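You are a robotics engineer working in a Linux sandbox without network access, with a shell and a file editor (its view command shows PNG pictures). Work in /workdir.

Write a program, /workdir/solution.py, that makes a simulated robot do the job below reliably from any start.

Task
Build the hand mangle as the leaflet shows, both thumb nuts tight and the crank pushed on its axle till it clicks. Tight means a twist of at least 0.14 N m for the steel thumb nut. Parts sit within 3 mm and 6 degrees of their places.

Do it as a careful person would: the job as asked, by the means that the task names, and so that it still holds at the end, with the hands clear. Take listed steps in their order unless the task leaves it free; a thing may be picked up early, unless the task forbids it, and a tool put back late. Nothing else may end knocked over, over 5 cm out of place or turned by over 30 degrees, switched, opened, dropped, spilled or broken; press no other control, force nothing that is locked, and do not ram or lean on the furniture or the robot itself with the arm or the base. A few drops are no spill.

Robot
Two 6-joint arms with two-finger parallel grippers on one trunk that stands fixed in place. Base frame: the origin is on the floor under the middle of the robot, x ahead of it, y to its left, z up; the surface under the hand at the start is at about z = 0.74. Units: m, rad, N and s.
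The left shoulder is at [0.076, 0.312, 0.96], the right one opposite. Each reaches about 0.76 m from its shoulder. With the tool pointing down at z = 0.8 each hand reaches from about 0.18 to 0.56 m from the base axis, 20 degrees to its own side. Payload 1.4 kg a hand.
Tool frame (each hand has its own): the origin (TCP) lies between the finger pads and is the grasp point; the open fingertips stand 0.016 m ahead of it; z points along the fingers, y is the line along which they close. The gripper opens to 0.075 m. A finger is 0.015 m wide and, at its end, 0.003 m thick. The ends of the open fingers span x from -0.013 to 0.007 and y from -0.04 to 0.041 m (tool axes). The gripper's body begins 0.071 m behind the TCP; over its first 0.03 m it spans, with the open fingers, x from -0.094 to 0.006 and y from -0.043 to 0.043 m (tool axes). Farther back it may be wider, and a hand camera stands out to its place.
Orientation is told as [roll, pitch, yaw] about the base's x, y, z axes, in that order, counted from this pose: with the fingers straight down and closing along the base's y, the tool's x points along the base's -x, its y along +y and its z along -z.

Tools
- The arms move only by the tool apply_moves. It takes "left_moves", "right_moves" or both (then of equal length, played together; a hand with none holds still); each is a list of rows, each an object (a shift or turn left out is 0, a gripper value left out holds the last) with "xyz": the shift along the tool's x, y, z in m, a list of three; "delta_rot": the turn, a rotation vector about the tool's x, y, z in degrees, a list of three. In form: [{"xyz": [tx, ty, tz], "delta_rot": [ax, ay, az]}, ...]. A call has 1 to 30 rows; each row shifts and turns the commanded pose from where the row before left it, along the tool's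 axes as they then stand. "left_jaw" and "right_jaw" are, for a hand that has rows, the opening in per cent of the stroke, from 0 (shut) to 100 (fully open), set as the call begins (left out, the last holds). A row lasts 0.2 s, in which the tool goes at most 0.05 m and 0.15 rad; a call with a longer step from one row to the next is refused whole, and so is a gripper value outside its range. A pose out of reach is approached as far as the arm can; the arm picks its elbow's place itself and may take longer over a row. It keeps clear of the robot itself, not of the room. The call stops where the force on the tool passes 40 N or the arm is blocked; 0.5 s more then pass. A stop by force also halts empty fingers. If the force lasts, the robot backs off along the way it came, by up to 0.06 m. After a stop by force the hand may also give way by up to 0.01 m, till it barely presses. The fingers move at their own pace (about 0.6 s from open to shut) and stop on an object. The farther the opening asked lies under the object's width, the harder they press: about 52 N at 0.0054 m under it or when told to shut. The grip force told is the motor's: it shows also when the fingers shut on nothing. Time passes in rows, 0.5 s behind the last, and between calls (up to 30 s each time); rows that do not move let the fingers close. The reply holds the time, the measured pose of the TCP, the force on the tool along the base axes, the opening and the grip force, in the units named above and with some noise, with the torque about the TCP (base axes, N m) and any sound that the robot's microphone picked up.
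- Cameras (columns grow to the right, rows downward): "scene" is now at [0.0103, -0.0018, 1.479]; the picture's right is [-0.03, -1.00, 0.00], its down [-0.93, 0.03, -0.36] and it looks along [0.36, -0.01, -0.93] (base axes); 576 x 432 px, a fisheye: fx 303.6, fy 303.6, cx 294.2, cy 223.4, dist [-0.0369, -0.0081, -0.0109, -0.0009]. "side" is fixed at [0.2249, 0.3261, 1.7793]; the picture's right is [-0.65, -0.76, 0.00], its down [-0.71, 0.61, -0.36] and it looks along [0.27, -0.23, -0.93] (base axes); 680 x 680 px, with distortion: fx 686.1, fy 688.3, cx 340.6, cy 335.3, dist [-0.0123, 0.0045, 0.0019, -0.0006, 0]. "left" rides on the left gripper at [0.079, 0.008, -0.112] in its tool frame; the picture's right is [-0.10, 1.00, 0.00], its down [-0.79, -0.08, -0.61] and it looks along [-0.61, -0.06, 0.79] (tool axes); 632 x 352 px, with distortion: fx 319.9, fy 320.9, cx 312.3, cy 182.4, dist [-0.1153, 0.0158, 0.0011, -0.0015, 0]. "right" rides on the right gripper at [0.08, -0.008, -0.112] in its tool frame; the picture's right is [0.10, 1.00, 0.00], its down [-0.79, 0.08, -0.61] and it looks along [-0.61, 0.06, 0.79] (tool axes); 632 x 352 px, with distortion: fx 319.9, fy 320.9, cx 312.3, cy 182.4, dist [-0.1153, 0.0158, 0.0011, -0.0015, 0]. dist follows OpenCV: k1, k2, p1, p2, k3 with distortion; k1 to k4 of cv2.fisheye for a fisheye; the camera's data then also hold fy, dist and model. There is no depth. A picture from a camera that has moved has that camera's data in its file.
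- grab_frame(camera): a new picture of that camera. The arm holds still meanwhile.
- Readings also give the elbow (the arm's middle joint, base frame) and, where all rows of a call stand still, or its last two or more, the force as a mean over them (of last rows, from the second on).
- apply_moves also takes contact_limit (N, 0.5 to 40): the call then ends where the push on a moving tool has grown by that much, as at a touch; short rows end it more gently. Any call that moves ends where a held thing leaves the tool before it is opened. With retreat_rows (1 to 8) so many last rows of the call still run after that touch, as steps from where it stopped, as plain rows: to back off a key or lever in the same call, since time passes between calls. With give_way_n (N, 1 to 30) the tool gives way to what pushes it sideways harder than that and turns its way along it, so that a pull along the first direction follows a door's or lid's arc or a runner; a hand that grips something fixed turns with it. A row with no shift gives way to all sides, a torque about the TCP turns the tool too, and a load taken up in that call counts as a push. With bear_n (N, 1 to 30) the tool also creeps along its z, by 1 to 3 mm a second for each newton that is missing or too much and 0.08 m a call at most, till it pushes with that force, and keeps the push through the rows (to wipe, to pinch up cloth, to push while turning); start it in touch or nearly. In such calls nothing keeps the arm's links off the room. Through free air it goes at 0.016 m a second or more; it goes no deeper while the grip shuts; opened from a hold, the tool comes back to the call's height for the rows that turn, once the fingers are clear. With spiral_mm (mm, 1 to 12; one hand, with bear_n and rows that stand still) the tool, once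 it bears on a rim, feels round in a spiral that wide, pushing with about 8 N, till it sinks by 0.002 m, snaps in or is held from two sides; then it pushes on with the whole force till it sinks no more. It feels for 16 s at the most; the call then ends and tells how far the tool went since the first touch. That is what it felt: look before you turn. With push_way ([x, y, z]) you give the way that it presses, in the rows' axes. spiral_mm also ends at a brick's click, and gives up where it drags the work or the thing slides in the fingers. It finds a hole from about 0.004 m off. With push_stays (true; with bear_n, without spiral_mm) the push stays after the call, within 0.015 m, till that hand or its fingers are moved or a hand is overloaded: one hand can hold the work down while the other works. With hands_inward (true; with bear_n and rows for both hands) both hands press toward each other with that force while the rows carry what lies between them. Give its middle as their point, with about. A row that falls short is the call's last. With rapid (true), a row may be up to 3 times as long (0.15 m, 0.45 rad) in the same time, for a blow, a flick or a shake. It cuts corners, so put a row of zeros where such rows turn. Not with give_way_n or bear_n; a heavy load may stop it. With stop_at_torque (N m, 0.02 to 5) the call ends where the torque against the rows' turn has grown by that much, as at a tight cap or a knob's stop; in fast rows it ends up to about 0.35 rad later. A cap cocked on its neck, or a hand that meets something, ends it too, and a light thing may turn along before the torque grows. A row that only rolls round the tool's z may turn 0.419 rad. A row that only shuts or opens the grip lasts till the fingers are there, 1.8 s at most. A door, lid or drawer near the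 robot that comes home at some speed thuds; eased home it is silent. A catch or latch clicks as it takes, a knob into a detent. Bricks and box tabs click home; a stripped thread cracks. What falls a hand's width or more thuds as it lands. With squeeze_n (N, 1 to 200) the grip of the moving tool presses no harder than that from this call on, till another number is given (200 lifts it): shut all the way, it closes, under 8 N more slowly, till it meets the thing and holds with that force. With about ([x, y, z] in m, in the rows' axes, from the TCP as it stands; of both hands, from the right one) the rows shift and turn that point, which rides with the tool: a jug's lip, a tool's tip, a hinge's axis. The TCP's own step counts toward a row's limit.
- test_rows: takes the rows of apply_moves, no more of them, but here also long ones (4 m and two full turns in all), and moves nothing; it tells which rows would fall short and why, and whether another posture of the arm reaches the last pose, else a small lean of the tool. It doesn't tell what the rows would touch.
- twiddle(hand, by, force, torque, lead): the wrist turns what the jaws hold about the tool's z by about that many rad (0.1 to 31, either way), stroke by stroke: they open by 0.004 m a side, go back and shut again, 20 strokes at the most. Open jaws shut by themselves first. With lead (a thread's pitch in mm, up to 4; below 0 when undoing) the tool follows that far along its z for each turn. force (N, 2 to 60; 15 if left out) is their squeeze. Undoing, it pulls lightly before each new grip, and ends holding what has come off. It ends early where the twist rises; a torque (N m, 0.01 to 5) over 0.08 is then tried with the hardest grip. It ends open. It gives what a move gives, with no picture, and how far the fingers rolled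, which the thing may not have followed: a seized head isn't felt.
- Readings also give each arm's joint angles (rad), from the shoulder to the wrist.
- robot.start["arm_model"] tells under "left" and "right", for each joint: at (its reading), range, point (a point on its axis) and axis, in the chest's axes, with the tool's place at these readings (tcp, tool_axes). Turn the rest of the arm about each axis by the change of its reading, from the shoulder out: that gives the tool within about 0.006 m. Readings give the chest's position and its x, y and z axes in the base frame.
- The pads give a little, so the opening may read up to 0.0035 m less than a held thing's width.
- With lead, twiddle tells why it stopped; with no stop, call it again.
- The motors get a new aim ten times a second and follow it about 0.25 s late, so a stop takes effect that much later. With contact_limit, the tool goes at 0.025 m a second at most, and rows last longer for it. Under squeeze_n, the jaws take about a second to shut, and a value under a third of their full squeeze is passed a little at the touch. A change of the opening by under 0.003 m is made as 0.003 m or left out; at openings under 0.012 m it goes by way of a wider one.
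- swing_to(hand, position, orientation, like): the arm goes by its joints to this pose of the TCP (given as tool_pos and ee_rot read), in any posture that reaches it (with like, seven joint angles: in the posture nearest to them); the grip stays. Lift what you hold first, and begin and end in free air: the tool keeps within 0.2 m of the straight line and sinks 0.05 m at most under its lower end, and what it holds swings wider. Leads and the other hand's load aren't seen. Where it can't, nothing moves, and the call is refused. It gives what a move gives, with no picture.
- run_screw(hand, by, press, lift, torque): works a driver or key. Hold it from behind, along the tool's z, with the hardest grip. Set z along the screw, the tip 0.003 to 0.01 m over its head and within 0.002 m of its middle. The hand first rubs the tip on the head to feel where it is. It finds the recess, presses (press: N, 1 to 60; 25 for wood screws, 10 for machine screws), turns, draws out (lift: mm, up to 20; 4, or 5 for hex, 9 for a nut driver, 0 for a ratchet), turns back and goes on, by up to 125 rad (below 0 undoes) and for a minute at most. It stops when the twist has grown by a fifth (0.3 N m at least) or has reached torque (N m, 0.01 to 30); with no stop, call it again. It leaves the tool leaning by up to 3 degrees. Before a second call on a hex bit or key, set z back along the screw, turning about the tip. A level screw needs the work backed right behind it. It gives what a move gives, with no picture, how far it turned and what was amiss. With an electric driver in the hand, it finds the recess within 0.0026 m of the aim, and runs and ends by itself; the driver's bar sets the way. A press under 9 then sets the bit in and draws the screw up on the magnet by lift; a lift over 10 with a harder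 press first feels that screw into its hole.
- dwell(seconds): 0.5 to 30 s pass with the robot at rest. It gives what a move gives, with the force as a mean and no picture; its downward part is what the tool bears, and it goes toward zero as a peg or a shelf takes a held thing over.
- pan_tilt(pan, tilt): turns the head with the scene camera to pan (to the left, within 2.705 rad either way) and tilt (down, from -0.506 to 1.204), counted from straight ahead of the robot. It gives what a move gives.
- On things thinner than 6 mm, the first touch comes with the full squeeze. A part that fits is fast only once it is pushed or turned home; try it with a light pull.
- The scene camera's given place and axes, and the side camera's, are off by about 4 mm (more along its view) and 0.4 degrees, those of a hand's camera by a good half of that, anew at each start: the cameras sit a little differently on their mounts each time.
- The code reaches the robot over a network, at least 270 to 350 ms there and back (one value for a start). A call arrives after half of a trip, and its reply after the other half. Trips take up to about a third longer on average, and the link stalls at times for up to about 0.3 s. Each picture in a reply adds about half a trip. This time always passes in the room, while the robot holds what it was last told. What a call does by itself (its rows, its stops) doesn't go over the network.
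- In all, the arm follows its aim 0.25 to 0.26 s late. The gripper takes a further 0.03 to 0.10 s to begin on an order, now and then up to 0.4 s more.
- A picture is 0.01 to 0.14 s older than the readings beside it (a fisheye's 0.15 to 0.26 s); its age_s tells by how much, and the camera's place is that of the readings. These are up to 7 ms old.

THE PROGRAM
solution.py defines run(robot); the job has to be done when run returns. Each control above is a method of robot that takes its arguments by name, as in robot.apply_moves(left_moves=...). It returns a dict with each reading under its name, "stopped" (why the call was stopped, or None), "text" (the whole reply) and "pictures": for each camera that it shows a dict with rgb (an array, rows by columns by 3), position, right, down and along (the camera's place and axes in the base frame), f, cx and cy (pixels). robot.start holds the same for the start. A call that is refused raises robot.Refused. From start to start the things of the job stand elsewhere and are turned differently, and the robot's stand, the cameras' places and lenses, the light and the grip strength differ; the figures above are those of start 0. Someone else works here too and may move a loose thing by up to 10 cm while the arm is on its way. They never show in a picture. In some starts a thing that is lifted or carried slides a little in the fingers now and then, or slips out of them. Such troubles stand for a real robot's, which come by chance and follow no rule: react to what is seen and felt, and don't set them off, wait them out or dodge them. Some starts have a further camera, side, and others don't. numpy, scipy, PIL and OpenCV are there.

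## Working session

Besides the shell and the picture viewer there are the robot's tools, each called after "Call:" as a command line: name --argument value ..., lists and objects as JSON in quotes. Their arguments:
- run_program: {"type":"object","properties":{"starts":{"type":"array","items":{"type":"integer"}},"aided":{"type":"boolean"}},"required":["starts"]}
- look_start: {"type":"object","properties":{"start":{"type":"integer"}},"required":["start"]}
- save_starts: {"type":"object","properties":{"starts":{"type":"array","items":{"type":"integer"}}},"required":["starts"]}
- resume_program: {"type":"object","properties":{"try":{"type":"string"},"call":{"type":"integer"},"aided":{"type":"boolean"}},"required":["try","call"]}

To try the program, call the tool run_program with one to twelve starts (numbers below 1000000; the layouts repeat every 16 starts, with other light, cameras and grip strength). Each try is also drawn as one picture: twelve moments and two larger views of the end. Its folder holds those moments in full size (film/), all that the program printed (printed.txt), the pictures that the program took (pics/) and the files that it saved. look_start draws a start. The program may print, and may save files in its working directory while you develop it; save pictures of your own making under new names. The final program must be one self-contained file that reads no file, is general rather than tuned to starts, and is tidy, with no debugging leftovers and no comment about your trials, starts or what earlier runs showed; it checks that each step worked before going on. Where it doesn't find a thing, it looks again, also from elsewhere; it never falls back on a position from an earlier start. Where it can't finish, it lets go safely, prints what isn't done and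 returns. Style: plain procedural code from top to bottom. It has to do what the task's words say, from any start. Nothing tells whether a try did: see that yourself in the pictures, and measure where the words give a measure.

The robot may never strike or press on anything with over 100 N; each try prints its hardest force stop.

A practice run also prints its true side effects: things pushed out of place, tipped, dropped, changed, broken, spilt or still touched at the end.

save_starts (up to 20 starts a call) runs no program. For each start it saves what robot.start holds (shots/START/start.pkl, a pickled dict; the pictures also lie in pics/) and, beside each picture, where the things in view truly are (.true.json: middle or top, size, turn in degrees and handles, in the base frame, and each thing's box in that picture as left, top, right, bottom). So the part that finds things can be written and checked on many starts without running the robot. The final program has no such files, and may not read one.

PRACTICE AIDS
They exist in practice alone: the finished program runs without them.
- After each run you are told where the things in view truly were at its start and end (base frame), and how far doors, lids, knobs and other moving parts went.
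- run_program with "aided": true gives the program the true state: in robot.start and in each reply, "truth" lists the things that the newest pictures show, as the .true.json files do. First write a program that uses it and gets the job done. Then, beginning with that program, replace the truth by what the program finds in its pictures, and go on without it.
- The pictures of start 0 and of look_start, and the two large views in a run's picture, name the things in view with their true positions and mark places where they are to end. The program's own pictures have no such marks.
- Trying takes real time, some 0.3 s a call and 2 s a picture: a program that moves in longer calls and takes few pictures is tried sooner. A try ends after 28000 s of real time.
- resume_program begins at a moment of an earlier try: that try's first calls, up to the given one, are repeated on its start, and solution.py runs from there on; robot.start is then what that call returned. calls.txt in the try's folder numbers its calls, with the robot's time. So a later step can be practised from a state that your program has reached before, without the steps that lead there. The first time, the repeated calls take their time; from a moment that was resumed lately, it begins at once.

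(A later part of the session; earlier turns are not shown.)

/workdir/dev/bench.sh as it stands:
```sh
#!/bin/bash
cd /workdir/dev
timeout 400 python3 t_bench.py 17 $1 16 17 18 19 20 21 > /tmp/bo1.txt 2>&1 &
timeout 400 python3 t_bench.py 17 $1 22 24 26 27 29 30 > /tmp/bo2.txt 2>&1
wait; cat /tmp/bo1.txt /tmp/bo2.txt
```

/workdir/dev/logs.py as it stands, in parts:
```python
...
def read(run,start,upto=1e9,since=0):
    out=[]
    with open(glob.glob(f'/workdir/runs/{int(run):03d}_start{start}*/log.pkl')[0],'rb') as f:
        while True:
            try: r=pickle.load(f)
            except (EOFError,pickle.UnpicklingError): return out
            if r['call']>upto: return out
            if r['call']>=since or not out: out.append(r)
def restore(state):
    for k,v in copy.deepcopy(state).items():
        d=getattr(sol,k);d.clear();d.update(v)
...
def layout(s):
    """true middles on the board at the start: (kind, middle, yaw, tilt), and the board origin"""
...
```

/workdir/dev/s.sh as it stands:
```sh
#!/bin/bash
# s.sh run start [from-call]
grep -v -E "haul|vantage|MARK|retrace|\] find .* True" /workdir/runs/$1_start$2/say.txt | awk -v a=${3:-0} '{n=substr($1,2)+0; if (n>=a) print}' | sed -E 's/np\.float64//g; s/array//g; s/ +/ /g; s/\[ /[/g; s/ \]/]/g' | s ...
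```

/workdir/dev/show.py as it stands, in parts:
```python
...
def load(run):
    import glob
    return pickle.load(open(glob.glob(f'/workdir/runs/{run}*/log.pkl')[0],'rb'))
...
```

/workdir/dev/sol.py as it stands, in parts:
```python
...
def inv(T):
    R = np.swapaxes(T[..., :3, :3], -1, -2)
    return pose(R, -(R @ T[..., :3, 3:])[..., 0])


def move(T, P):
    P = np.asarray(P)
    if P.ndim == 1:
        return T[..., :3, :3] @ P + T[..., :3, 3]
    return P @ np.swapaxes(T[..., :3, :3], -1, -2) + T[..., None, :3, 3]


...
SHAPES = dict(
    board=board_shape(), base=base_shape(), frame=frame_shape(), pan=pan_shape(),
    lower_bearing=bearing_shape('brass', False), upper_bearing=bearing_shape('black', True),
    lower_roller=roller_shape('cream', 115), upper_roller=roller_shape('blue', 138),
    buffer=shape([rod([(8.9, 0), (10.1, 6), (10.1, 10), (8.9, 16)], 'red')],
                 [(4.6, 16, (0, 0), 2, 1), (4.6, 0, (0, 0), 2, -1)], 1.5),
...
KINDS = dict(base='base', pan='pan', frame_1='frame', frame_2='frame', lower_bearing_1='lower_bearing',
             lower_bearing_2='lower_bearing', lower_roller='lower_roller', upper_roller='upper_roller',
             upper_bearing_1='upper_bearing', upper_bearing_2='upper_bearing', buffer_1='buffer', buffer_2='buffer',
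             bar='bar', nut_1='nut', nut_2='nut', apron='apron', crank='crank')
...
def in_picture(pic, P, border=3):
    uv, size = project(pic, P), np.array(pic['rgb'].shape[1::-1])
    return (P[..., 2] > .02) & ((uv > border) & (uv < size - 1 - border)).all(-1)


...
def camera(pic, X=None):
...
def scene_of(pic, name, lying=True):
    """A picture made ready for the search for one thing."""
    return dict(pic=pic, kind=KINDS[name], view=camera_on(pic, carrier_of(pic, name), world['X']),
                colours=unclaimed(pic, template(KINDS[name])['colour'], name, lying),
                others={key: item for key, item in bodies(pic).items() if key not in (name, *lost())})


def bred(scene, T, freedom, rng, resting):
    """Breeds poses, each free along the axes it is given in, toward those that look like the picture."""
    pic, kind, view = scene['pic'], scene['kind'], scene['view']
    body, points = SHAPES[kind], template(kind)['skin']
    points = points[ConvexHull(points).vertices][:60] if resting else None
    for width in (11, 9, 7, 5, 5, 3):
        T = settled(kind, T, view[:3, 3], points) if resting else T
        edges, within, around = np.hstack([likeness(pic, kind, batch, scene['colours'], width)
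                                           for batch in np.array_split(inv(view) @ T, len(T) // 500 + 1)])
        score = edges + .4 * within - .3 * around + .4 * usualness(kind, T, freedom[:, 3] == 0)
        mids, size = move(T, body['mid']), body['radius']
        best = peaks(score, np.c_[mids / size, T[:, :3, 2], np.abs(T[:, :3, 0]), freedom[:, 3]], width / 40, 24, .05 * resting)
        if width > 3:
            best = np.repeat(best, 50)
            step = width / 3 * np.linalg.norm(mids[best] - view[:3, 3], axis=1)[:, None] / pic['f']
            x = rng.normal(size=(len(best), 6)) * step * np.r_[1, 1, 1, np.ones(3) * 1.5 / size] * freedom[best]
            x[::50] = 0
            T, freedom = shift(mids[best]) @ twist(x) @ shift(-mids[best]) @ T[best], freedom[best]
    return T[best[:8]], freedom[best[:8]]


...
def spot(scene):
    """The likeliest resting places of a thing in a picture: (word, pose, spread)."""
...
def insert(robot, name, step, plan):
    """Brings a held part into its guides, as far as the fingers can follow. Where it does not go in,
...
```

```bash
cd /workdir; cat src/b_shapes.py src/c_belief.py
```

```text
# ---------------------------------------------------------------- shapes, made of convex pieces

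GLOSSY = ('steel', 'grey')


def hull(points, colour, blunt=0):
    """A convex piece. The edges of a blunt one are rounded and count for less in a picture."""
    V = np.array(points, float) * MM
    H = ConvexHull(V)
    planes, face = np.unique(H.equations.round(7) + 0., axis=0, return_inverse=True)
    edges = [(*V[np.delete(corners, k)], planes[face[i], :3], planes[face[j], :3])
             for i, corners in enumerate(H.simplices) for k, j in enumerate(H.neighbors[i])
             if i < j and planes[face[i], :3] @ planes[face[j], :3] < 0.9999]
    V = V[H.vertices]
    mid = (V.min(0) + V.max(0)) / 2
    return dict(V=V, planes=planes, edges=edges, colour=colour, blunt=blunt, faces=H.points[H.simplices],
                mid=mid, radius=np.linalg.norm(V - mid, axis=1).max())


def box(x, y, z, colour, blunt=0):
    return hull(grid(x, y, z), colour, blunt)


def circle(r, h, centre=(0, 0), axis=2, n=28):
    a = np.arange(n) * 2 * np.pi / n
    return np.roll(np.c_[centre[0] + r * np.cos(a), centre[1] + r * np.sin(a), np.full(n, h)], axis + 1, axis=1)


def rod(profile, colour, centre=(0, 0), axis=2):
    return hull(np.vstack([circle(r, h, centre, axis) for r, h in profile]), colour)


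def outside(pieces, P):
    """How far the points P lie outside the pieces, at least."""
    return np.min([(P @ c['planes'][:, :3].T + c['planes'][:, 3]).max(-1) for c in pieces], axis=0)


def shape(pieces, holes=(), step=3):
    """Pieces with points along their edges. A row of 'edges' holds place, direction, the two faces' normals,
    weight, sort (0 a corner, 1 a crease, 2 the rim of a hole, 3 a line on a round surface), spacing and gloss."""
    rows = []
    for c in pieces:
        for a, b, m, n in c['edges']:
            length = np.linalg.norm(b - a)
            count = max(1, round(min(length / MM / step, 6 + length / MM / step / 2)))
            rows += [np.r_[a + (t + .5) / count * (b - a), (b - a) / length, m, n, 1 / (1 + c['blunt']),
                           3 * (m @ n > .93), length / count, c['colour'] in GLOSSY] for t in range(count)]
    E = np.array(rows)
    out, side = unit(E[:, 6:9] + E[:, 9:12]), unit(E[:, 6:9] - E[:, 9:12])
    over, left, right = (outside(pieces, E[:, :3] + 2e-4 * d) < 0 for d in (out, side, -side))
    crease = over & (left != right) & (E[:, 13] == 0)
    E[crease, 13] = 1
    E = E[crease | ~(over | left | right)]
    for r, h, centre, axis, sign in holes:
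        C = circle(r, h, centre, axis, 16) * MM
        normal, outward = np.eye(3)[axis] * sign, unit(C - C.mean(0))
        E = np.vstack([E, np.c_[C, np.cross(normal, outward), [normal] * 16, -outward, [[1, 2, r * MM * .4, 0]] * 16]])
    V = np.vstack([c['V'] for c in pieces])
    mid = (V.min(0) + V.max(0)) / 2
    return dict(pieces=pieces, edges=E, V=V, mid=mid, radius=np.linalg.norm(V - mid, axis=1).max())


def skin(pieces, step):
    """Points all over the pieces' surfaces, about step mm apart."""
    P = [c['V'] for c in pieces]
    for corners in np.concatenate([c['faces'] for c in pieces]):
        n = int(np.linalg.norm(corners - np.roll(corners, 1, 0), axis=1).max() / MM / step * 2) + 1
        w = grid(np.arange(n + 1), np.arange(n + 1))
        w = w[w.sum(1) <= n] / n
        P.append(np.c_[w, 1 - w.sum(1)] @ corners)
    P = np.vstack(P)
    P = P[outside(pieces, P) > -1e-5]
    P = P[np.argsort(-np.linalg.norm(P - P.mean(0), axis=1))]
    return P[np.unique(np.floor(P / MM / step + .5), axis=0, return_index=True)[1]]


BOTH = (1, -1)
BOARD_X, BOARD_Y, TABLE_X, TABLE_Z = (-249, 99), (-384.5, 361.3), -285, -11
FRAME_JIGS, ROLLER_JIGS, APRON_JIG, BAR_JIG = (-20, 55), (341, 277), -255, (-190, -10)
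STUD_X, STUD_Y, STUD_TOP, BASE_TOP, FRAME_TOP, SOCKET_X = 17.5, 97, 160, 22, 116, -55


def board_shape():
    P = [box(BOARD_X, BOARD_Y, (TABLE_Z, 0), 'brown')]
    for s in BOTH:
        P += [box((x + 9 * s, x + 15.8 * s), (171, 219), (0, 12), 'wood') for x in FRAME_JIGS]
        P += [box((-65 + 52 * e, -65 + 68 * e), (y + 16.4 * s, y + 21.3 * s), (0, 8), 'wood')
              for y in ROLLER_JIGS for e in BOTH]
        P += [box((-15 + 61 * s, -15 + 68.6 * s), (-30, 30), (0, 7), 'wood'),
              box((-45, 15), (131.2 * s, 138.7 * s), (0, 7), 'wood'),
              box((-35, 35), (APRON_JIG + 6.6 * s, APRON_JIG + 13.4 * s), (0, 12.2), 'wood')]
    return shape(P, step=4)


def base_shape():
    P = [box((-75, 44), (-129, 129), (0, BASE_TOP), 'wood', 9)]
    for s in BOTH:
        P += [hull([(x, STUD_Y * s + e * y, BASE_TOP + z) for x in (-27, 27)
                    for y, z in ((8.6, 0), (14, 0), (14, 6), (10.4, 6), (8.6, 3))], 'green', 1) for e in BOTH]
        P += [box((28.8 * s, 31.5 * s), (-50, 50), (BASE_TOP, 27), 'wood', 1),
              box((SOCKET_X + 6.7 * s, SOCKET_X + 12.9 * s), (-58, 58), (BASE_TOP, 36), 'wood'),
              box((SOCKET_X - 6.7, SOCKET_X + 6.7), (50.7 * s, 58 * s), (BASE_TOP, 36), 'wood'),
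              rod([(3, BASE_TOP), (3.1, STUD_TOP - 2), (1.8, STUD_TOP)], 'steel', (STUD_X * s, STUD_Y * s))]
    return shape(P)


def frame_shape():
    P = [box((7.2 * s, 28 * s), (-7.8, 7.8), (0, 94), 'green') for s in BOTH]
    return shape(P + [box((-7.2, 7.2), (-7.8, 7.8), (0, 22), 'green')], [(3.7, 94, (STUD_X, 0), 2, 1)], 2)


def bearing_shape(colour, upper):
    """An H of two flanges and a web with a V groove; the upper one is upside down and has a pin."""
    P = []
    cheek = ((13, 0), (9.8, 0), (8.5, 3), (8.5, 15.7), (9.8, 18.7), (13, 18.7))
    for s in BOTH:
        parts = [[(s * x, y, z) for y in (-13, 13) for x, z in ((0, 0), (5.3, 0), (6.6, 3), (6.6, 18.7), (0, 12.1))]]
        parts += [[(s * x, e * y, z) for y, z in cheek for x in (13, 6.6 if z else 5.3)] for e in BOTH]
        P += [hull([(x, y, 18.7 - z if upper else z) for x, y, z in part], colour) for part in parts]
    if upper:
        P.append(rod([(4, 18.7), (4, 25.7), (2.5, 27.7)], colour))
    return shape(P, step=1.5)


def roller_shape(colour, long_end):
    return shape([rod([(17, -83), (17, 83)], colour, axis=1)] +
                 [rod([(6, 83 * s), (6, (end - 1.5) * s), (4.5, end * s)], 'steel', axis=1)
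                  for s, end in ((1, 115), (-1, long_end))], step=2.5)


def pan_shape():
    P = [box((-26.2, 26.2), (-79.2, 79.2), (0, 1.5), 'grey')]
    corner = ((26.2, 76.8), (27.8, 76.8), (26.6, 79.6), (23.8, 80.8), (23.8, 79.2))
    for s in BOTH:
        P += [box((26.2 * s, 27.8 * s), (-76.8, 76.8), (0, 18), 'grey'), box((-23.8, 23.8), (79.2 * s, 80.8 * s), (0, 18), 'grey')]
        P += [hull([(s * x, e * y, z) for x, y in corner for z in (0, 18)], 'grey', 3) for e in BOTH]
    return shape(P)


def finger_shape(s):
    knuckle = [(x, s * y, -11) for x in (-26, 6.5) for y in (0, 7.5)]
    tip = [(x, s * y, 16) for x in (-6.5, 6.5) for y in (0, 2.8)]
    root = [(x, s * y, z) for x in (-72, 6.5) for y in (4.4, 25) for z in (-53, -62)]
    return shape([hull(tip + knuckle, 'black'), hull(knuckle + root, 'black', 3)])


SHAPES = dict(
    board=board_shape(), base=base_shape(), frame=frame_shape(), pan=pan_shape(),
    lower_bearing=bearing_shape('brass', False), upper_bearing=bearing_shape('black', True),
    lower_roller=roller_shape('cream', 115), upper_roller=roller_shape('blue', 138),
    buffer=shape([rod([(8.9, 0), (10.1, 6), (10.1, 10), (8.9, 16)], 'red')],
                 [(4.6, 16, (0, 0), 2, 1), (4.6, 0, (0, 0), 2, -1)], 1.5),
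    bar=shape([box((-27, 27), (-112, 112), (0, 14), 'wood')],
              [(3.8, 14, (STUD_X * s, STUD_Y * s), 2, 1) for s in BOTH]),
    nut=shape([rod([(6, 0), (6, 6)], 'steel'), rod([(12, 6), (12, 17)], 'steel')],
              [(3.3, 17, (0, 0), 2, 1), (3.3, 0, (0, 0), 2, -1)], 1.5),
    apron=shape([box((-6, 6), (-50, 50), (0, 47.5), 'wood'), box((-19.7, 19.7), (-74.7, 74.7), (47.5, 55.7), 'wood', 1)]),
    crank=shape([rod([(12, 0), (12, -21)], 'red', axis=1), box((-11.6, 11.6), (-18.4, -11.7), (-71.4, -9.6), 'red', 1),
                 rod([(12, -18.4), (12, -58), (10, -60)], 'wood', (-60, 0), 1)], [(7.6, 0, (0, 0), 1, 1)], 2))
FINGERS = {s: finger_shape(s) for s in BOTH}
PALM = shape([box((-94, 8), (-48, 48), (-101, -64), 'black')], step=50)
WRIST = shape([rod([(40, -101), (52, -150), (52, -260)], 'black', (-44, 0)), box((0, 100), (-18, 18), (-140, -104), 'black')], step=900)
FOREARM = shape([hull([(x, y, x / 4 + z) for x in (-40, 290) for y in (-48, 48) for z in (-55, 55)], 'white')], step=900)
HAND_ZONE = shape([box((-130, 135), (-88, 88), (-290, -65), 'white'),
                   hull([*grid((-130, 45), (-88, 88), [-65]), *grid((-40, 40), (-70, 70), [45])], 'white')], step=900)
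LEAFLET = hull([(x + z * .25, y, z) for x in (122, 300) for y in (-290, 330) for z in (-11, 320)], 'white')
ROOM = shape([box((-280, 900), (-900, 900), (-60, TABLE_Z), 'wood'), LEAFLET,
              box((-280, 400), (-900, -500), (-11, 45), 'white')], step=900)
UNKNOWN = shape([box((-290, 120), (-460, 400), (-11, 35), 'white')], step=900)
APRON_ZONE = shape([box((-23, 23), (-78, 78), (0, 59), 'wood')], step=900)
TRUNK = shape([box((-200, 170), (-440, 440), (787, 864), 'black'), box((-200, 70), (-80, 80), (0, 1600), 'black')] +
              [box((0, 116), (252 * s, 348 * s), (840, 1010), 'black') for s in BOTH], step=900)


# ---------------------------------------------------------------- what is known: one Kalman filter
# Its state holds where the robot stands, how each arm and camera differs from its readings, and where each
# thing lies. A thing's pose is given on the board or, while it is held, in the tool.

KINDS = dict(base='base', pan='pan', frame_1='frame', frame_2='frame', lower_bearing_1='lower_bearing',
             lower_bearing_2='lower_bearing', lower_roller='lower_roller', upper_roller='upper_roller',
             upper_bearing_1='upper_bearing', upper_bearing_2='upper_bearing', buffer_1='buffer', buffer_2='buffer',
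             bar='bar', nut_1='nut', nut_2='nut', apron='apron', crank='crank')
AXIS = dict(nut=EZ, buffer=EZ, lower_roller=EY, upper_roller=EY)
SKIN = {kind: skin(SHAPES[kind]['pieces'], max(5, SHAPES[kind]['radius'] / MM / 10)) for kind in set(KINDS.values())}
ARM_TERMS = dict(zero=([0] * 6, [15, 25, 25, 45, 45, 45]), flex=([0, -12, -5, -35, -80, 0], [1, 15, 15, 30, 60, 40]),
                 play=([-2, -1, 0, 0, -1, -.5], [1.5] * 6), mount=([0] * 6, [9, 5, 5, 6, 12, 2]),
                 eye=([0] * 6, [3, 3, 3, 4, 4, 4]), drift=([0] * 6, [.8, .8, .8, 2.5, 2.5, 2.5]))
SLOT = {key: np.arange(6) + 6 * i for i, key in
        enumerate(['stand', 'head', *itertools.product(SIDE, ARM_TERMS), *KINDS])}
USUAL_LAG = np.array([[5, 18, 17, 11, 13, 11], [-4, -19, -11, -11, -13, -12]]) * 1e-3  # turning back, and on
STIFFNESS = np.array([80, 80, 80, 13, 10, 10])
WEIGHT_AT = np.array([-40, 0, -100]) * MM
world = {}
things = {}
arms = {}
album = []


def begin(start):
    """Sets up the filter from the first readings."""
    n = 6 * len(SLOT)
    world.update(X=np.zeros(n), P=np.eye(n) * 1e-6, stand=at(-550, 0, -751), home=None, last={}, misses=[], clicks=0,
                 time=0, intent=None, failed=[], staged=[], tight=set())
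    things.clear()
    album.clear()
    for hand in SIDE:
        tool = read_tool(start, hand)
        q = inverse(hand, tool)[0]
        arms[hand] = dict(q=q, aim=q, seen_at=q, opening=start[hand + '_opening'], lag=USUAL_LAG.copy(),
                          sighted=False, adrift=False, busy=False, lens=start['pictures'][hand],
                          eye=inv(tool) @ read_camera(start['pictures'][hand]))
        for term, (mean, spread) in ARM_TERMS.items():
            forget((hand, term), np.array(spread) * 1e-3)
            world['X'][SLOT[hand, term]] = np.array(mean) * 1e-3


def read_tool(reply, hand):
    return pose(Rotation.from_euler('xyz', reply[hand + '_ee_rot']).as_matrix(), reply[hand + '_tool_pos']) @ DOWN


def read_camera(picture):
    u, _, v = np.linalg.svd(np.array([picture['right'], picture['down'], picture['along']], float).T)
    return pose(u @ v, picture['position'])


def spread(mm, mrad):
    return np.r_[np.ones(3) * mm, np.ones(3) * mrad] * 1e-3


def forget(key, sigma):
    i = SLOT[key]
    world['X'][i] = world['P'][i] = world['P'][:, i] = 0
    world['P'][i, i] = np.square(sigma)


def loosen(key, sigma):
    world['P'][SLOT[key], SLOT[key]] += np.square(sigma)


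def own_doubt(kind, T, sigma):
    """The covariance of a shape's twist, from the spread of its middle along the axes that T is given in."""
    A = adjoint(pose(T[:3, :3].T, SHAPES[kind]['mid']))
    return A @ np.diag(np.square(sigma)) @ A.T


def unsettle(name, sigma):
    """Allows for a thing having moved, along the axes of the board or of the hand that holds it."""
    world['P'][np.ix_(SLOT[name], SLOT[name])] += own_doubt(KINDS[name], own_pose(name), sigma)


def put(name, T, sigma, hand=None, seat=None):
    """Takes a thing to be at T; sigma is along the axes of the board, or of the hand that holds it.
    A thing that is built in also has its seat."""
    things[name] = dict(T=T, hand=hand, seat=seat)
    if not hand:
        world['last'][name] = T
    forget(name, sigma)
    world['P'][np.ix_(SLOT[name], SLOT[name])] = own_doubt(KINDS[name], T, sigma)


def stand(X=None):
    """The robot's base frame on the board."""
    return twist((world['X'] if X is None else X)[..., SLOT['stand']]) @ world['stand']


def table():
    """The place where the board was found, seen from where it is now."""
    return at() if world['home'] is None else stand() @ inv(world['home'])


def arm_frame(hand, X):
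    shoulder = at(60, 300 * SIDE[hand], 960)
    return stand(X) @ shoulder @ twist(X[..., SLOT[hand, 'mount']]) @ inv(shoulder)


def joint_error(hand, q, lag, X):
    lever = jacobian(hand, q, WEIGHT_AT)[..., 2, :]
    return X[..., SLOT[hand, 'zero']] + X[..., SLOT[hand, 'flex']] * lever + X[..., SLOT[hand, 'play']] * np.tanh(lag / .003)


def tool(hand, q=None, X=None):
    """Where the tool truly is when the joints read q."""
    X, arm = world['X'] if X is None else X, arms[hand]
    q = arm['q'] if q is None else q
    true = q + joint_error(hand, q, arm['aim'] - arm['q'], X)
    return arm_frame(hand, X) @ forward(hand, true) @ twist(X[..., SLOT[hand, 'drift']])


def joints(hand, T, exact=True):
    """The joint readings that bring the tool to T, and the room left to the joints' limits."""
    X, arm = world['X'], arms[hand]
    true, room = inverse(hand, inv(arm_frame(hand, X)) @ T @ inv(twist(X[SLOT[hand, 'drift']])))
    q = true - joint_error(hand, arm['q'], arm['aim'] - arm['q'], X)
    if exact:
        q = true - joint_error(hand, q, arm['aim'] - arm['q'], X)
    return q, np.minimum(np.minimum(q - Q_LOW, Q_HIGH - q).min(-1), room + .05)


def own_pose(name, X=None):
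    return things[name]['T'] @ twist((world['X'] if X is None else X)[SLOT[name]])


def where(name):
    hand = things[name]['hand']
    return tool(hand) @ own_pose(name) if hand else own_pose(name)


def held(hand):
    return next((name for name, thing in things.items() if thing['hand'] == hand), None)


def lost():
    """Where the things were last that are missing now; they may still be there."""
    return {name: T for name, T in world['last'].items() if name not in things}


def built_in():
    return [name for name, thing in things.items() if thing['seat'] is not None]


def jolt(mm):
    """Allows for a shift of the base in its jig, with all that is built on it."""
    A = np.zeros((len(world['X']), 6))
    for name in {'base', *built_in()} & things.keys():
        A[SLOT[name]] = adjoint(inv(own_pose(name))) * np.array([1, 1, 0, 0, 0, 7]) * mm * MM
    world['P'] += A @ A.T


def shape_of(name):
    return SHAPES[KINDS[name]]


def bulk_of(name):
    """The shape that others have to keep clear of. The apron tips over easily as long as it stands free."""
    return APRON_ZONE if name == 'apron' and name not in built_in() else shape_of(name)


def middle(name):
    return move(where(name), shape_of(name)['mid'])
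```

```bash
cd /workdir; ./mk dev/harness.py dev/x_second.py; time dev/bench.sh nut,buffer,lower_bearing,upper_bearing 2>&1 | tail -60
```

```text
3030 solution.py
16 57s upp 2.69, upp 1.61, low 3.16, low 2.60, nut 1.97, nut* 0.43, buf 3.20, buf 1.78
17 58s upp 2.97, upp 2.71, low 3.47, lower_bearing_2 NONE -0.04, nut 1.53, nut 1.52, buf 2.17, buf 1.34
18 50s upp* 1.98, upp* 1.53, low 1.52, low* 1.31, nut 1.16, nut 0.16 [d464 t0/0 y-5], buf 2.96, buf 1.19
19 50s upp 3.03, upp 2.87, low 2.56, low 1.87, nut 2.04, nut 1.38, buf 1.79, buf* 1.47
20 48s upp 1.94, upp 1.40, low 3.06, low* 1.43, nut 1.82, nut 1.22, buf 1.72, buf 1.23
21 53s upp 2.07, upp 1.54, low 2.54, low 1.95, nut* 0.93, nut* 0.59, buf 0.99, buf 0.56
22 60s upp 2.54, upp 2.45, low 2.66, low 2.08, nut 1.21, nut* 0.42, buf 3.05, buf 1.76
24 48s upp 2.00, upp* 1.43, low 3.13, low 1.26, nut 1.63, nut 1.22, buf 1.61, buf 1.33
26 49s upp 1.59, upp 1.40, low 1.80, low 1.06, nut 1.04, nut* 0.38 [d6 t0/45 y-47], buf 1.14, buf* 0.67 [d3 t42/82 y-1]
27 53s upp 2.12, upp* 1.37, low 1.76, low 1.49, nut 1.17, nut* 0.28 [d6 t0/45 y-43], buf 2.09, buf 1.27
29 53s upp* 2.00, upp 1.84, low 2.71, low 2.40, nut 1.94, nut 1.10, buf 2.70, buf 1.44
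30 55s upp 1.86, upp* 0.69, low 2.21, low* 1.75, nut 1.11, nut* 0.29 [d3 t90/45 y29], buf 2.96, buf 2.94
real	5m18.792s
user	10m18.611s
sys	0m6.178s
```

```bash
cd /workdir; diff -r /tmp/src_019 src; cat dev/t_bench.py; mkdir -p /tmp/old && cat /tmp/src_019/*.py > /tmp/old/sol.py; cd dev; cp sol.py /tmp/sol_new.py; cp /tmp/old/sol.py sol.py; (timeout 300 python3 t_bench.py 17 nut,buffer,lower_bearing,upper_bearing 17 26 > /tmp/bo1.txt 2>&1 & timeout 300 python3 t_bench.py 17 nut,buffer,lower_bearing,upper_bearing 18 27 > /tmp/bo2.txt 2>&1; wait); cp /tmp/sol_new.py sol.py; cat /tmp/bo1.txt /tmp/bo2.txt
```

```text
diff -r /tmp/src_019/d_seeing.py src/d_seeing.py
250,251c250,252
< def peaks(score, places, apart, count):
<     """The indices of the best scores whose places lie apart."""
---
> def peaks(score, places, apart, count, crowding=0):
>     """The indices of the best scores whose places lie apart. Each one taken lowers by crowding
>     the scores of those whose first three coordinates are within 1 of its own."""
255c256,258
<         score[(np.abs(places - places[best[-1]]) <= apart).all(1)] = -np.inf
---
>         away = np.abs(places - places[best[-1]])
>         score[(away <= apart).all(1)] = -np.inf
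>         score -= crowding * (away[:, :3] < 1).all(1)
diff -r /tmp/src_019/d_spotting.py src/d_spotting.py
159c159,162
<     blobs = np.stack([cv2.blur((.4 * colours[0] + .6 * colours[1]) / 127, (size, size)) for size in (9, 15, 25, 41)])
---
>     tinted, small = (.4 * colours[0] + .6 * colours[1]) / 127, body['radius'] < .03
>     # a patch that is much larger than a small thing is something else, such as glare
>     blobs = np.stack([cv2.blur(tinted - small * cv2.dilate(cv2.erode(tinted, np.ones((2 * size, 2 * size))), np.ones((3 * size, 3 * size))),
>                                (size, size)) for size in (9, 15, 25, 41)])
164c167
<     flat = rng.random(count) < (.35 if body['radius'] < .03 else .9)
---
>     flat = rng.random(count) < (.35 if small else .9)
169c172
<     anchor = body['mid'] + (rng.choice(SKIN[kind], count) - body['mid']) * (1 if body['radius'] > .03 else .4)
---
>     anchor = body['mid'] + (rng.choice(SKIN[kind], count) - body['mid']) * (.4 if small else 1)
191c194
<         best = peaks(score, np.c_[mids / size, T[:, :3, 2], np.abs(T[:, :3, 0]), freedom[:, 3]], width / 40, 24)
---
>         best = peaks(score, np.c_[mids / size, T[:, :3, 2], np.abs(T[:, :3, 0]), freedom[:, 3]], width / 40, 24, .05 * resting)
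"""survey detection bench on a run's logs: t_bench.py run kinds starts..."""
import sys,os,pickle;sys.path.insert(0,'/workdir/dev')
from t_f import *
import re
run,kinds=int(sys.argv[1]),sys.argv[2].split(',')
for s in map(int,sys.argv[3:]):
    f=f'/tmp/bench_{run}_{s}.pkl'
    if not os.path.exists(f):
        L=logs.read(run,s,45);last=[r['call'] for r in L if r['kind']=='picture' and r['camera']!='scene'][11]
        pics=pictures(run,s,0,last);state=dict(world=dict(world),things=dict(things),arms=dict(arms))
        pickle.dump(([{k:v for k,v in p.items() if k not in('maps','shades','spots')} for p in pics],state),open(f,'wb'))
    pics,state=pickle.load(open(f,'rb'));logs.restore(state);truth,o=logs.layout(s);out=[];t0=time.time()
    for name in sorted(KINDS,key=lambda n:-shape_of(n)['radius']):
        kind=KINDS[name]
        if name in things: continue
        mine=[t for t in truth if t[0]==kind]
        if kind not in kinds and kinds!=['all']:
            k,p,yaw,tilt=mine[int(name[-1]=='2')]
            put(name,shift(p)@turn(EZ,np.radians(yaw+90*('bearing' in kind or kind in('pan','apron'))))@turn(EY,np.radians(tilt))@shift(-SHAPES[kind]['mid']),spread(1,1));continue
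        v=discover(name,pics)
        if os.environ.get('FALSE') and name in things and not(name[-1]=='1'):
            put('crank' if 0 else name,own_pose(name),spread(1,1));keep=things[name];world['misses']+=[(kind,middle(name))]*20
            fv=discover(name,pics);world['misses'].clear();things[name]=keep;out.append('(false %.2f)'%fv)
        if name not in things: out.append(f'{name} NONE {v:.2f}');continue
        T=where(name);m=middle(name);d,yaw,tilt=min((np.linalg.norm(m-p),y,t) for kk,p,y,t in mine)
        mytilt=np.arccos(T[2,2].clip(-1,1))/DEG;dy=(np.arctan2(T[1,0],T[0,0])/DEG-yaw+90*('bearing' in kind or kind in('pan','apron'))+90)%180-90
        bad=d>.003 or abs(mytilt-tilt)>10 and not(kind=='buffer' and abs(180-mytilt-tilt)<10) or kind not in('nut','buffer','crank') and tilt<5 and abs(dy)>6
        out.append(f"{name[:3]}{'*'*(tilt>5 and kind!='crank')} {v:.2f}"+(f" [d{d*1e3:.0f} t{mytilt:.0f}/{tilt:.0f} y{dy:.0f}]" if bad else ''))
    print(s,'%.0fs'%(time.time()-t0),', '.join(out),flush=True)
17 51s upp 2.97, upp 2.77, low 3.47, low* 1.74, nut 1.54, nut 1.51, buf 2.15, buf 1.33
26 44s upp 1.54, upp 1.39, low 1.82, low 1.08, nut 1.05, nut* 0.26 [d6 t0/45 y24], buf 1.20, buf* 0.87
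18 47s upp* 1.66, upp* 1.53, low 1.52, low* 1.31, nut 1.14, nut* 0.19 [d3 t91/90 y-87], buf 2.96, buf 1.08
27 45s upp 2.11, upp* 1.41, low 1.62, low 1.49, nut 1.17, nut* 0.28 [d6 t0/45 y-43], buf 2.10, buf 1.28
```

```bash
cd /workdir/dev; cp sol.py /tmp/sol_new.py
mkdir -p /tmp/va /tmp/vb; for v in va vb; do cp *.py /tmp/$v/; done
sed -i 's/tinted - small \* cv2.dilate/tinted - 0 * cv2.dilate/' /tmp/va/sol.py
sed -i 's/24, .05 \* resting)/24, 0)/' /tmp/vb/sol.py
for v in va vb; do sed -i "s#/workdir/dev#/tmp/$v#" /tmp/$v/*.py; done
(cd /tmp/va; timeout 300 python3 t_bench.py 17 nut,lower_bearing 17 18 > /tmp/bo1.txt 2>&1) & (cd /tmp/vb; timeout 300 python3 t_bench.py 17 nut,lower_bearing 17 18 > /tmp/bo2.txt 2>&1); wait; cat /tmp/bo1.txt /tmp/bo2.txt; cat t_f.py
```

```text
17 30s low 3.48, low* 0.06 [d9 t0/42 y-6], nut 1.53, nut 1.51
18 28s low 1.52, low* 1.30, nut 1.15, nut* 0.21 [d5 t0/90 y-32]
17 30s low 3.47, low* 1.75, nut 1.54, nut 1.51
18 28s low 1.52, low* 1.31, nut 1.14, nut* 0.19 [d3 t91/90 y-87]
"""replays the hand pictures of a run between two calls and runs discover: t_f.py run start a b name [x,y,z]"""
import sys,time;sys.path.insert(0,'/workdir/dev')
from sol import *
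import sol,logs,draw
np.set_printoptions(precision=2,suppress=True,linewidth=200)
def pictures(run,start,a,b):
    L=logs.read(run,start,b,a);begin(L[0]['reply']);out=[]
    for r in L:
        if r['kind']=='picture' and r['camera']!='scene' and a<=r['call']<=b:
            logs.restore(r['state']);pic=digest(take_picture(logs.Tape(r),r['camera']));pic['call']=r['call'];shrink(pic);out.append(pic)
    return out
def report(pics,name,p):
    kind=KINDS[name];things.pop(name,None)
    for pic in pics:
        C=move(inv(camera(pic)),p);sc=scene_of(pic,name);pic[name]=spot(sc);shrink(pic)
        best=sorted(pic[name],key=lambda o:-o[0])
        near=[o for o in best if np.linalg.norm(move(o[1],SHAPES[kind]['mid'])-p)<.012]
        f=lambda o:'%.2f %s up %s'%(o[0],(move(o[1],SHAPES[kind]['mid'])*1e3).round(),o[1][2,:3])
        print(pic['call'],'in' if in_picture(pic,C,5) else '--','d%.2f'%np.linalg.norm(C),'best',best and f(best[0]),'| near',near and f(near[0]),flush=True)
    v=discover(name,pics);print('vote',v,name in things and (middle(name)*1e3,own_pose(name)[2,:3]))
if __name__=='__main__':
    report(pictures(sys.argv[1],sys.argv[2],int(sys.argv[3]),int(sys.argv[4])),sys.argv[5],np.array(eval(sys.argv[6]))*1e-3)
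```

```bash
cd /workdir; cat dev/t_disc.py; dev/s.sh 019 59 | tail -32; sed -n 245,262p src/d_seeing.py
```

```text
"""replay discover on logged pictures: t_disc.py run start name a b x,y,z"""
import sys,re,logs,sol
from sol import *
np.set_printoptions(precision=2,suppress=True,linewidth=200)
run,s,name,a,b=sys.argv[1:6];p=np.array(eval(sys.argv[6]))*1e-3
L=logs.read(run,s,int(b),int(a));begin(L[0]['reply']);pics=[]
for r in L:
    if r['kind']=='picture':
        logs.restore(r['state']);pic=digest(take_picture(logs.Tape(r),r['camera']));pics.append(pic)
        things.pop(name,None);v=discover(name,pics);mid=shape_of(name)['mid']
        near=[(round(float(w),2),round(float(np.linalg.norm(move(T,mid)-p)*1e3)),round(float(T[2,2]),1),round(float(wobble(KINDS[name],T)*1e3),1)) for w,T,sg in sorted(pic[name],key=lambda o:-o[0])[:4]]
        sc=scene_of(pic,name);C=move(inv(camera(pic)),p);u,w=project(pic,C).astype(int)
        tt=sc['colours'][0][max(w-8,0):w+8,max(u-8,0):u+8].mean()/127 if in_picture(pic,C) else -1
        print(r['call'],'vote %.2f'%v,name in things and (middle(name)*1e3).round(),'tint %.2f'%tt,near,flush=True)
[75 227s] pick True o 24.7
[83 242s] laid [-201.6 168. 13.8] true [-201. 167. 14.] yaw 120.0 tilt 0 e [-0.6 1. -0.2]
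[83 242s] STAGE lower_bearing_2 [-266. 37. -1.7] up [0. -0. 1.] ('left', 6.0, ([-136., 102., 0.]), ([0., 0., 1.]), 10, 10)
[89 260s] pick True o 25.2
[90 262s] HEARD thud
[90 262s] STOPPED apply_moves stopped in row 5 (left hand): the held thing left the tool
[90 262s] Stopped in lay_down stopped in row 5 (left hand): the held thing left the tool
[91 264s] freed
[191 564s] find lower_bearing_2 False False None
[191 564s] STAGE nut_2 [-263.3 -293.4 -0.1] up [0.2 0.7 0.7] ('right', 6.3, ([-197. , -340.8, 4.2]), ([-0.7, 0. , 0.7]), 15, 15)
[197 582s] pick True o 23.4
[198 585s] STOPPED apply_moves stopped in row 13 (right hand): the held thing left the tool
[198 585s] Stopped in lay_down stopped in row 13 (right hand): the held thing left the tool
[199 587s] freed
[297 911s] STAGE nut_2 [117.9 -89.7 -2.9] up [-0. 0. 1.] None
[297 911s] STAGE buffer_1 [-260.9 -95.7 -2.9] up [-0. 0. 1.] ('left', 6.4, ([-136., 166., 0.]), ([0., 0., 1.]), 1, 0)
[306 946s] STOPPED apply_moves stopped in row 7 (left hand): the held thing left the tool
[306 946s] Stopped in pick stopped in row 7 (left hand): the held thing left the tool
[307 948s] freed
[315 968s] STAGE buffer_1 [-277.2 -147.7 -1.2] up [0.7 -0.7 -0.2] ('right', 5.9, ([-206.9, -350. , 10.1]), ([-1., 0., 0.]), 10, 0)
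[321 988s] pick True o 14.6
[329 1005s] laid [-198.8 -349.3 10.1] true [-198. -349. 9.] yaw -78.0 tilt 98 e [-0.8 -0.3 1.1]
[329 1005s] STAGE buffer_1 [-198.8 -349.3 10.1] up [-1. -0. -0.] ('right', 5.6, ([-104., 166., 0.]), ([0., 0., 1.]), 20, 50)
[338 1034s] pick True o 15.3
[343 1048s] Stopped in lay_down does not come down
[345 1051s] putting buffer_1 [-140. 140.9 10.1] [-1. 0. 0.]
[353 1068s] laid [-135.7 136.8 9.8] true [-136. 137. 9.] yaw 53.0 tilt 98 e [0.3 -0.2 0.8]
[353 1068s] freed
[353 1068s] STAGE buffer_1 [-135.7 136.8 9.8] up [-1. 0. 0.] ('left', 6.0, ([-136., 198., 0.]), ([0., 0., 1.]), 19, 50)
[361 1097s] pick True o 16.4
[370 1115s] laid [-153.9 210. 8.1] true [-154. 210. 8.] yaw 123.0 tilt 180 e [0.1 0. 0.1]
[473 1397s] find lower_bearing_2 False False None

def direction_bins(normal):
    return np.round(np.arctan2(normal[..., 1], normal[..., 0]) / np.pi * 8).astype(int) % 8


def peaks(score, places, apart, count, crowding=0):
    """The indices of the best scores whose places lie apart. Each one taken lowers by crowding
    the scores of those whose first three coordinates are within 1 of its own."""
    score, best = score.astype(float), []
    while len(best) < count and score.max() > -np.inf:
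        best.append(score.argmax())
        away = np.abs(places - places[best[-1]])
        score[(away <= apart).all(1)] = -np.inf
        score -= crowding * (away[:, :3] < 1).all(1)
    return best


def likely_views(pic, names, doubt, count):
```

```bash
cd /workdir/dev; grep -c . /workdir/runs/019_start59/say.txt; python3 - <<'E'
import sys;sys.path.insert(0,'/workdir/dev')
import logs
L=logs.read('019','59',230,199)
for r in L:
    if r['kind']=='picture':
        t=[x['centre'] for x in r['reply'].get('truth',[]) if x['name']=='steel thumb nut']
        print(r['call'],r['camera'],t)
E
grep MARK /workdir/runs/019_start59/say.txt | head -3; tail -20 ~/.bash_history 2>/dev/null; ls -t /tmp/bash_jobs.*/ | head -3; grep -l "t_disc.py 019 59\|t_disc.py 19 59" /tmp/bash_jobs.*/*/* 2>/dev/null | head
```

```text
78
202 right [[0.351, -0.359, 0.762], [0.41, -0.151, 0.759]]
204 right [[0.351, -0.359, 0.762], [0.41, -0.151, 0.759]]
206 right [[0.351, -0.359, 0.762], [0.41, -0.151, 0.759]]
208 right [[0.351, -0.359, 0.762], [0.41, -0.151, 0.759]]
210 right [[0.351, -0.359, 0.762], [0.41, -0.151, 0.759]]
213 right [[0.351, -0.359, 0.762], [0.41, -0.151, 0.759]]
215 right [[0.351, -0.359, 0.762], [0.41, -0.151, 0.759]]
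217 right [[0.351, -0.359, 0.762], [0.41, -0.151, 0.759]]
219 right [[0.351, -0.359, 0.762], [0.41, -0.151, 0.759]]
221 right [[0.351, -0.359, 0.762], [0.41, -0.151, 0.759]]
223 right [[0.351, -0.359, 0.762], [0.41, -0.151, 0.759]]
225 right [[0.351, -0.359, 0.762], [0.41, -0.151, 0.759]]
228 right [[0.351, -0.359, 0.762], [0.41, -0.151, 0.759]]
230 right [[0.351, -0.359, 0.762], [0.41, -0.151, 0.759]]
[575 1702s] MARK end  real 2701 cpu 429 MB 412
2378a6ee239a
cfc5e492db41
```

```bash
cd /workdir/dev; python3 - <<'E'
import sys;sys.path.insert(0,'/workdir/dev')
import logs
t,o=logs.layout(59);print(o,[x for x in t if x[0]=='nut'])
E
grep -n "crowding" ../src/*.py; sed -n 1,40p logs.py
```

```text
[ 0.545 -0.03   0.751] [('nut', array([-0.264, -0.293,  0.   ]), 100.0, 45), ('nut', array([-0.135, -0.121,  0.008]), 166.0, 0)]
../src/d_seeing.py:250:def peaks(score, places, apart, count, crowding=0):
../src/d_seeing.py:251:    """The indices of the best scores whose places lie apart. Each one taken lowers by crowding
../src/d_seeing.py:258:        score -= crowding * (away[:, :3] < 1).all(1)
import pickle,glob,numpy as np,copy
import sol
def read(run,start,upto=1e9,since=0):
    out=[]
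    with open(glob.glob(f'/workdir/runs/{int(run):03d}_start{start}*/log.pkl')[0],'rb') as f:
        while True:
            try: r=pickle.load(f)
            except (EOFError,pickle.UnpicklingError): return out
            if r['call']>upto: return out
            if r['call']>=since or not out: out.append(r)
def restore(state):
    for k,v in copy.deepcopy(state).items():
        d=getattr(sol,k);d.clear();d.update(v)
class Tape:
    """hands recorded pictures to take_picture"""
    def __init__(s,rec=None): s.rec=rec
    def grab_frame(s,camera): return s.rec['reply']
    def pan_tilt(s,**k): return s.last
    def dwell(s,**k): return s.last
def replay(L):
    """re-runs the belief over a survey log; yields each hand picture before it is digested"""
    sol.begin(L[0]['reply']);tape=Tape()
    for rec in L[1:]:
        if rec['kind']=='move':
            sol.note(rec['reply']);tape.last=rec['reply']
            for h,a in rec['aims'].items(): sol.arms[h]['aim']=a
        elif rec['kind']=='picture':
            tape.rec=rec
            if rec['camera']=='scene': sol.find_board(tape)
            else: yield sol.take_picture(tape,rec['camera'])
NAMES={'drip pan':'pan','side frame':'frame','lower bearing':'lower_bearing','upper bearing':'upper_bearing','rubber buffer':'buffer','lower roller':'lower_roller','upper roller':'upper_roller','pressure bar':'bar','feed apron':'apron','steel thumb nut':'nut','mangle crank':'crank'}
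def layout(s):
    """true middles on the board at the start: (kind, middle, yaw, tilt), and the board origin"""
    import json
    out=[]
    for f in glob.glob(f'/workdir/shots/{s%16}/pics/*.true.json'):
        for t in json.load(open(f))['things']:
            if t['name'] in NAMES and not any(o['centre']==t['centre'] for o in out): out.append(t)
    o=np.array([t['centre'] for t in out if t['name']=='pressure bar'][0])+[.19,.01,-.015]
    return [(NAMES[t['name']],np.array(t['centre'])-o,t['yaw'],t['tilt']) for t in out],o
```

```bash
cd /workdir/dev; for v in va vb; do cp sol.py /tmp/$v/sol.py; done
sed -i 's/width \/ 40, 24, .05 \* resting)/width \/ 40, 32 if resting else 24, resting * (.015 if width > 3 else .05))/' /tmp/va/sol.py
sed -i 's/width \/ 40, 24, .05 \* resting)/width \/ 40, 40 if resting else 24, resting * (.025 if width > 3 else .05))/; s/np.repeat(best, 50)/np.repeat(best, 40)/; s/x\[::50\] = 0/x[::40] = 0/' /tmp/vb/sol.py
for v in va vb; do (cd /tmp/$v; timeout 250 python3 t_bench.py 17 nut,lower_bearing 17 18 > /tmp/bo_$v.txt 2>&1; timeout 250 python3 t_disc.py 019 59 nut_2 200 215 -194,-329,11 >> /tmp/bo_$v.txt 2>&1) & done; wait; cat /tmp/bo_va.txt /tmp/bo_vb.txt
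```

```text
17 30s low 3.47, low 0.09 [d577 t0/0 y53], nut 1.53, nut 1.50
18 32s low 1.52, low* 1.31, nut 1.16, nut* 0.22 [d5 t0/90 y-14]
202 vote 0.00 False tint 0.38 [(0.13, 153, -0.0, 0.1), (0.13, 152, -0.0, 0.0), (0.11, 151, -0.0, 0.0), (0.1, 152, 0.0, 0.0)]
204 vote 0.29 [-193. -330.   10.] tint 0.70 [(0.28, 2, 0.7, 0.1), (0.1, 291, 1.0, 0.0), (0.08, 301, 1.0, 0.0), (0.08, 302, 1.0, 0.0)]
206 vote 0.29 [-193. -330.   10.] tint -1.00 [(0.06, 342, 1.0, 0.0), (0.04, 373, 1.0, 1.0), (0.03, 394, 1.0, 0.0), (0.03, 371, 1.0, 0.5)]
208 vote 0.60 [-193. -330.   11.] tint 0.49 [(0.19, 2, 0.7, 0.0), (0.18, 136, 0.0, 0.0), (0.18, 139, 0.0, 0.1), (0.17, 136, 0.0, 0.0)]
210 vote 0.60 [-193. -330.   11.] tint 0.10 [(0.13, 357, 1.0, 0.0), (0.11, 339, 1.0, 0.0), (0.1, 303, 1.0, 0.0), (0.05, 333, 1.0, 0.0)]
213 vote 0.60 [-193. -330.   11.] tint -1.00 []
215 vote 0.72 [-194. -329.   12.] tint 0.52 [(0.07, 423, 1.0, 0.0), (0.02, 400, 1.0, 0.6), (0.01, 338, 0.4, 0.0), (0.0, 339, 0.4, 0.5)]
17 31s low 3.48, lower_bearing_2 NONE -0.10, nut 1.54, nut 1.51
18 30s low 1.51, low* 1.31, nut 1.14, nut* 0.22 [d5 t0/90 y-18]
202 vote 0.10 [-195. -330.   11.] tint 0.38 [(0.19, 152, 0.0, 0.0), (0.16, 132, -0.1, 0.5), (0.15, 153, -0.0, 0.1), (0.11, 130, -0.3, 1.1)]
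204 vote 0.29 [-193. -330.   10.] tint 0.70 [(0.29, 2, 0.7, 0.2), (0.08, 302, 1.0, 0.0), (0.07, 302, 1.0, 0.0), (0.03, 300, 1.0, 0.0)]
206 vote 0.29 [-193. -330.   10.] tint -1.00 [(0.06, 343, 1.0, 0.0), (0.05, 394, 1.0, 0.0), (0.03, 344, 1.0, 0.0), (0.03, 370, 1.0, 0.2)]
208 vote 0.59 [-193. -330.   11.] tint 0.49 [(0.2, 140, 0.0, 0.1), (0.2, 135, 0.0, 0.0), (0.18, 2, 0.7, 0.0), (0.18, 139, 0.0, 0.1)]
210 vote 0.59 [-193. -330.   11.] tint 0.10 [(0.13, 350, 1.0, 0.0), (0.12, 298, 1.0, 0.0), (0.08, 338, 1.0, 0.0), (0.06, 358, 1.0, 0.0)]
213 vote 0.59 [-193. -330.   11.] tint -1.00 []
215 vote 0.72 [-194. -329.   12.] tint 0.52 [(0.16, 449, 1.0, 0.0), (0.07, 452, 1.0, 0.0), (0.06, 454, 1.0, 0.0), (0.03, 402, 0.9, 0.5)]
```

```bash
cd /workdir/dev; cat > t_b2.py <<'E'
"""per-picture words for one thing in the bench pictures, over seeds: t_b2.py run start name"""
import sys,os,pickle
from t_f import *
run,s,name=int(sys.argv[1]),int(sys.argv[2]),sys.argv[3]
pics,state=pickle.load(open(f'/tmp/bench_{run}_{s}.pkl','rb'));logs.restore(state);truth,o=logs.layout(s)
kind=KINDS[name];mine=[t for t in truth if t[0]==kind and t[3]>5]
real=np.random.default_rng
for t in mine:
  print(t)
  for pic in pics:
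    C=move(inv(camera(pic)),t[1])
    if not in_picture(pic,C,5): continue
    sc=scene_of(pic,name);row=[]
    for seed in range(6):
        np.random.default_rng=lambda s=0:real(seed)
        f=spot(sc);near=[o[0] for o in f if np.linalg.norm(move(o[1],SHAPES[kind]['mid'])-t[1])<.012]
        row.append('%.2f(%d)'%(max(near,default=-9),len(near)))
    print(pic['call'],row,flush=True)
E
cp /tmp/old/sol.py /tmp/vb/sol.py; for v in va vb; do sed "s#/workdir/dev#/tmp/$v#" t_b2.py > /tmp/$v/t_b2.py; (cd /tmp/$v; timeout 250 python3 t_b2.py 17 17 lower_bearing_2 > /tmp/bo_$v.txt 2>&1) & done; wait; cat /tmp/bo_va.txt /tmp/bo_vb.txt
```

```text
('lower_bearing', array([-0.26,  0.12,  0.01]), 104.0, 42)
11 ['-9.00(0)', '-0.05(1)', '0.57(3)', '0.14(2)', '0.16(2)', '0.17(2)']
13 ['0.64(7)', '0.24(5)', '0.64(6)', '0.65(7)', '0.58(6)', '0.21(6)']
15 ['0.04(2)', '0.04(2)', '0.06(2)', '0.01(2)', '0.02(2)', '-0.07(3)']
21 ['0.10(3)', '0.12(3)', '0.06(2)', '-0.05(2)', '-0.00(2)', '0.50(5)']
('lower_bearing', array([-0.26,  0.12,  0.01]), 104.0, 42)
11 ['-9.00(0)', '0.57(1)', '-9.00(0)', '-9.00(0)', '0.57(2)', '-9.00(0)']
13 ['0.65(8)', '0.26(8)', '0.64(8)', '0.64(8)', '0.65(8)', '0.23(8)']
15 ['-9.00(0)', '-9.00(0)', '-9.00(0)', '-9.00(0)', '-9.00(0)', '-9.00(0)']
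21 ['-0.04(3)', '0.14(4)', '0.51(8)', '0.12(5)', '-0.00(3)', '0.50(8)']
```

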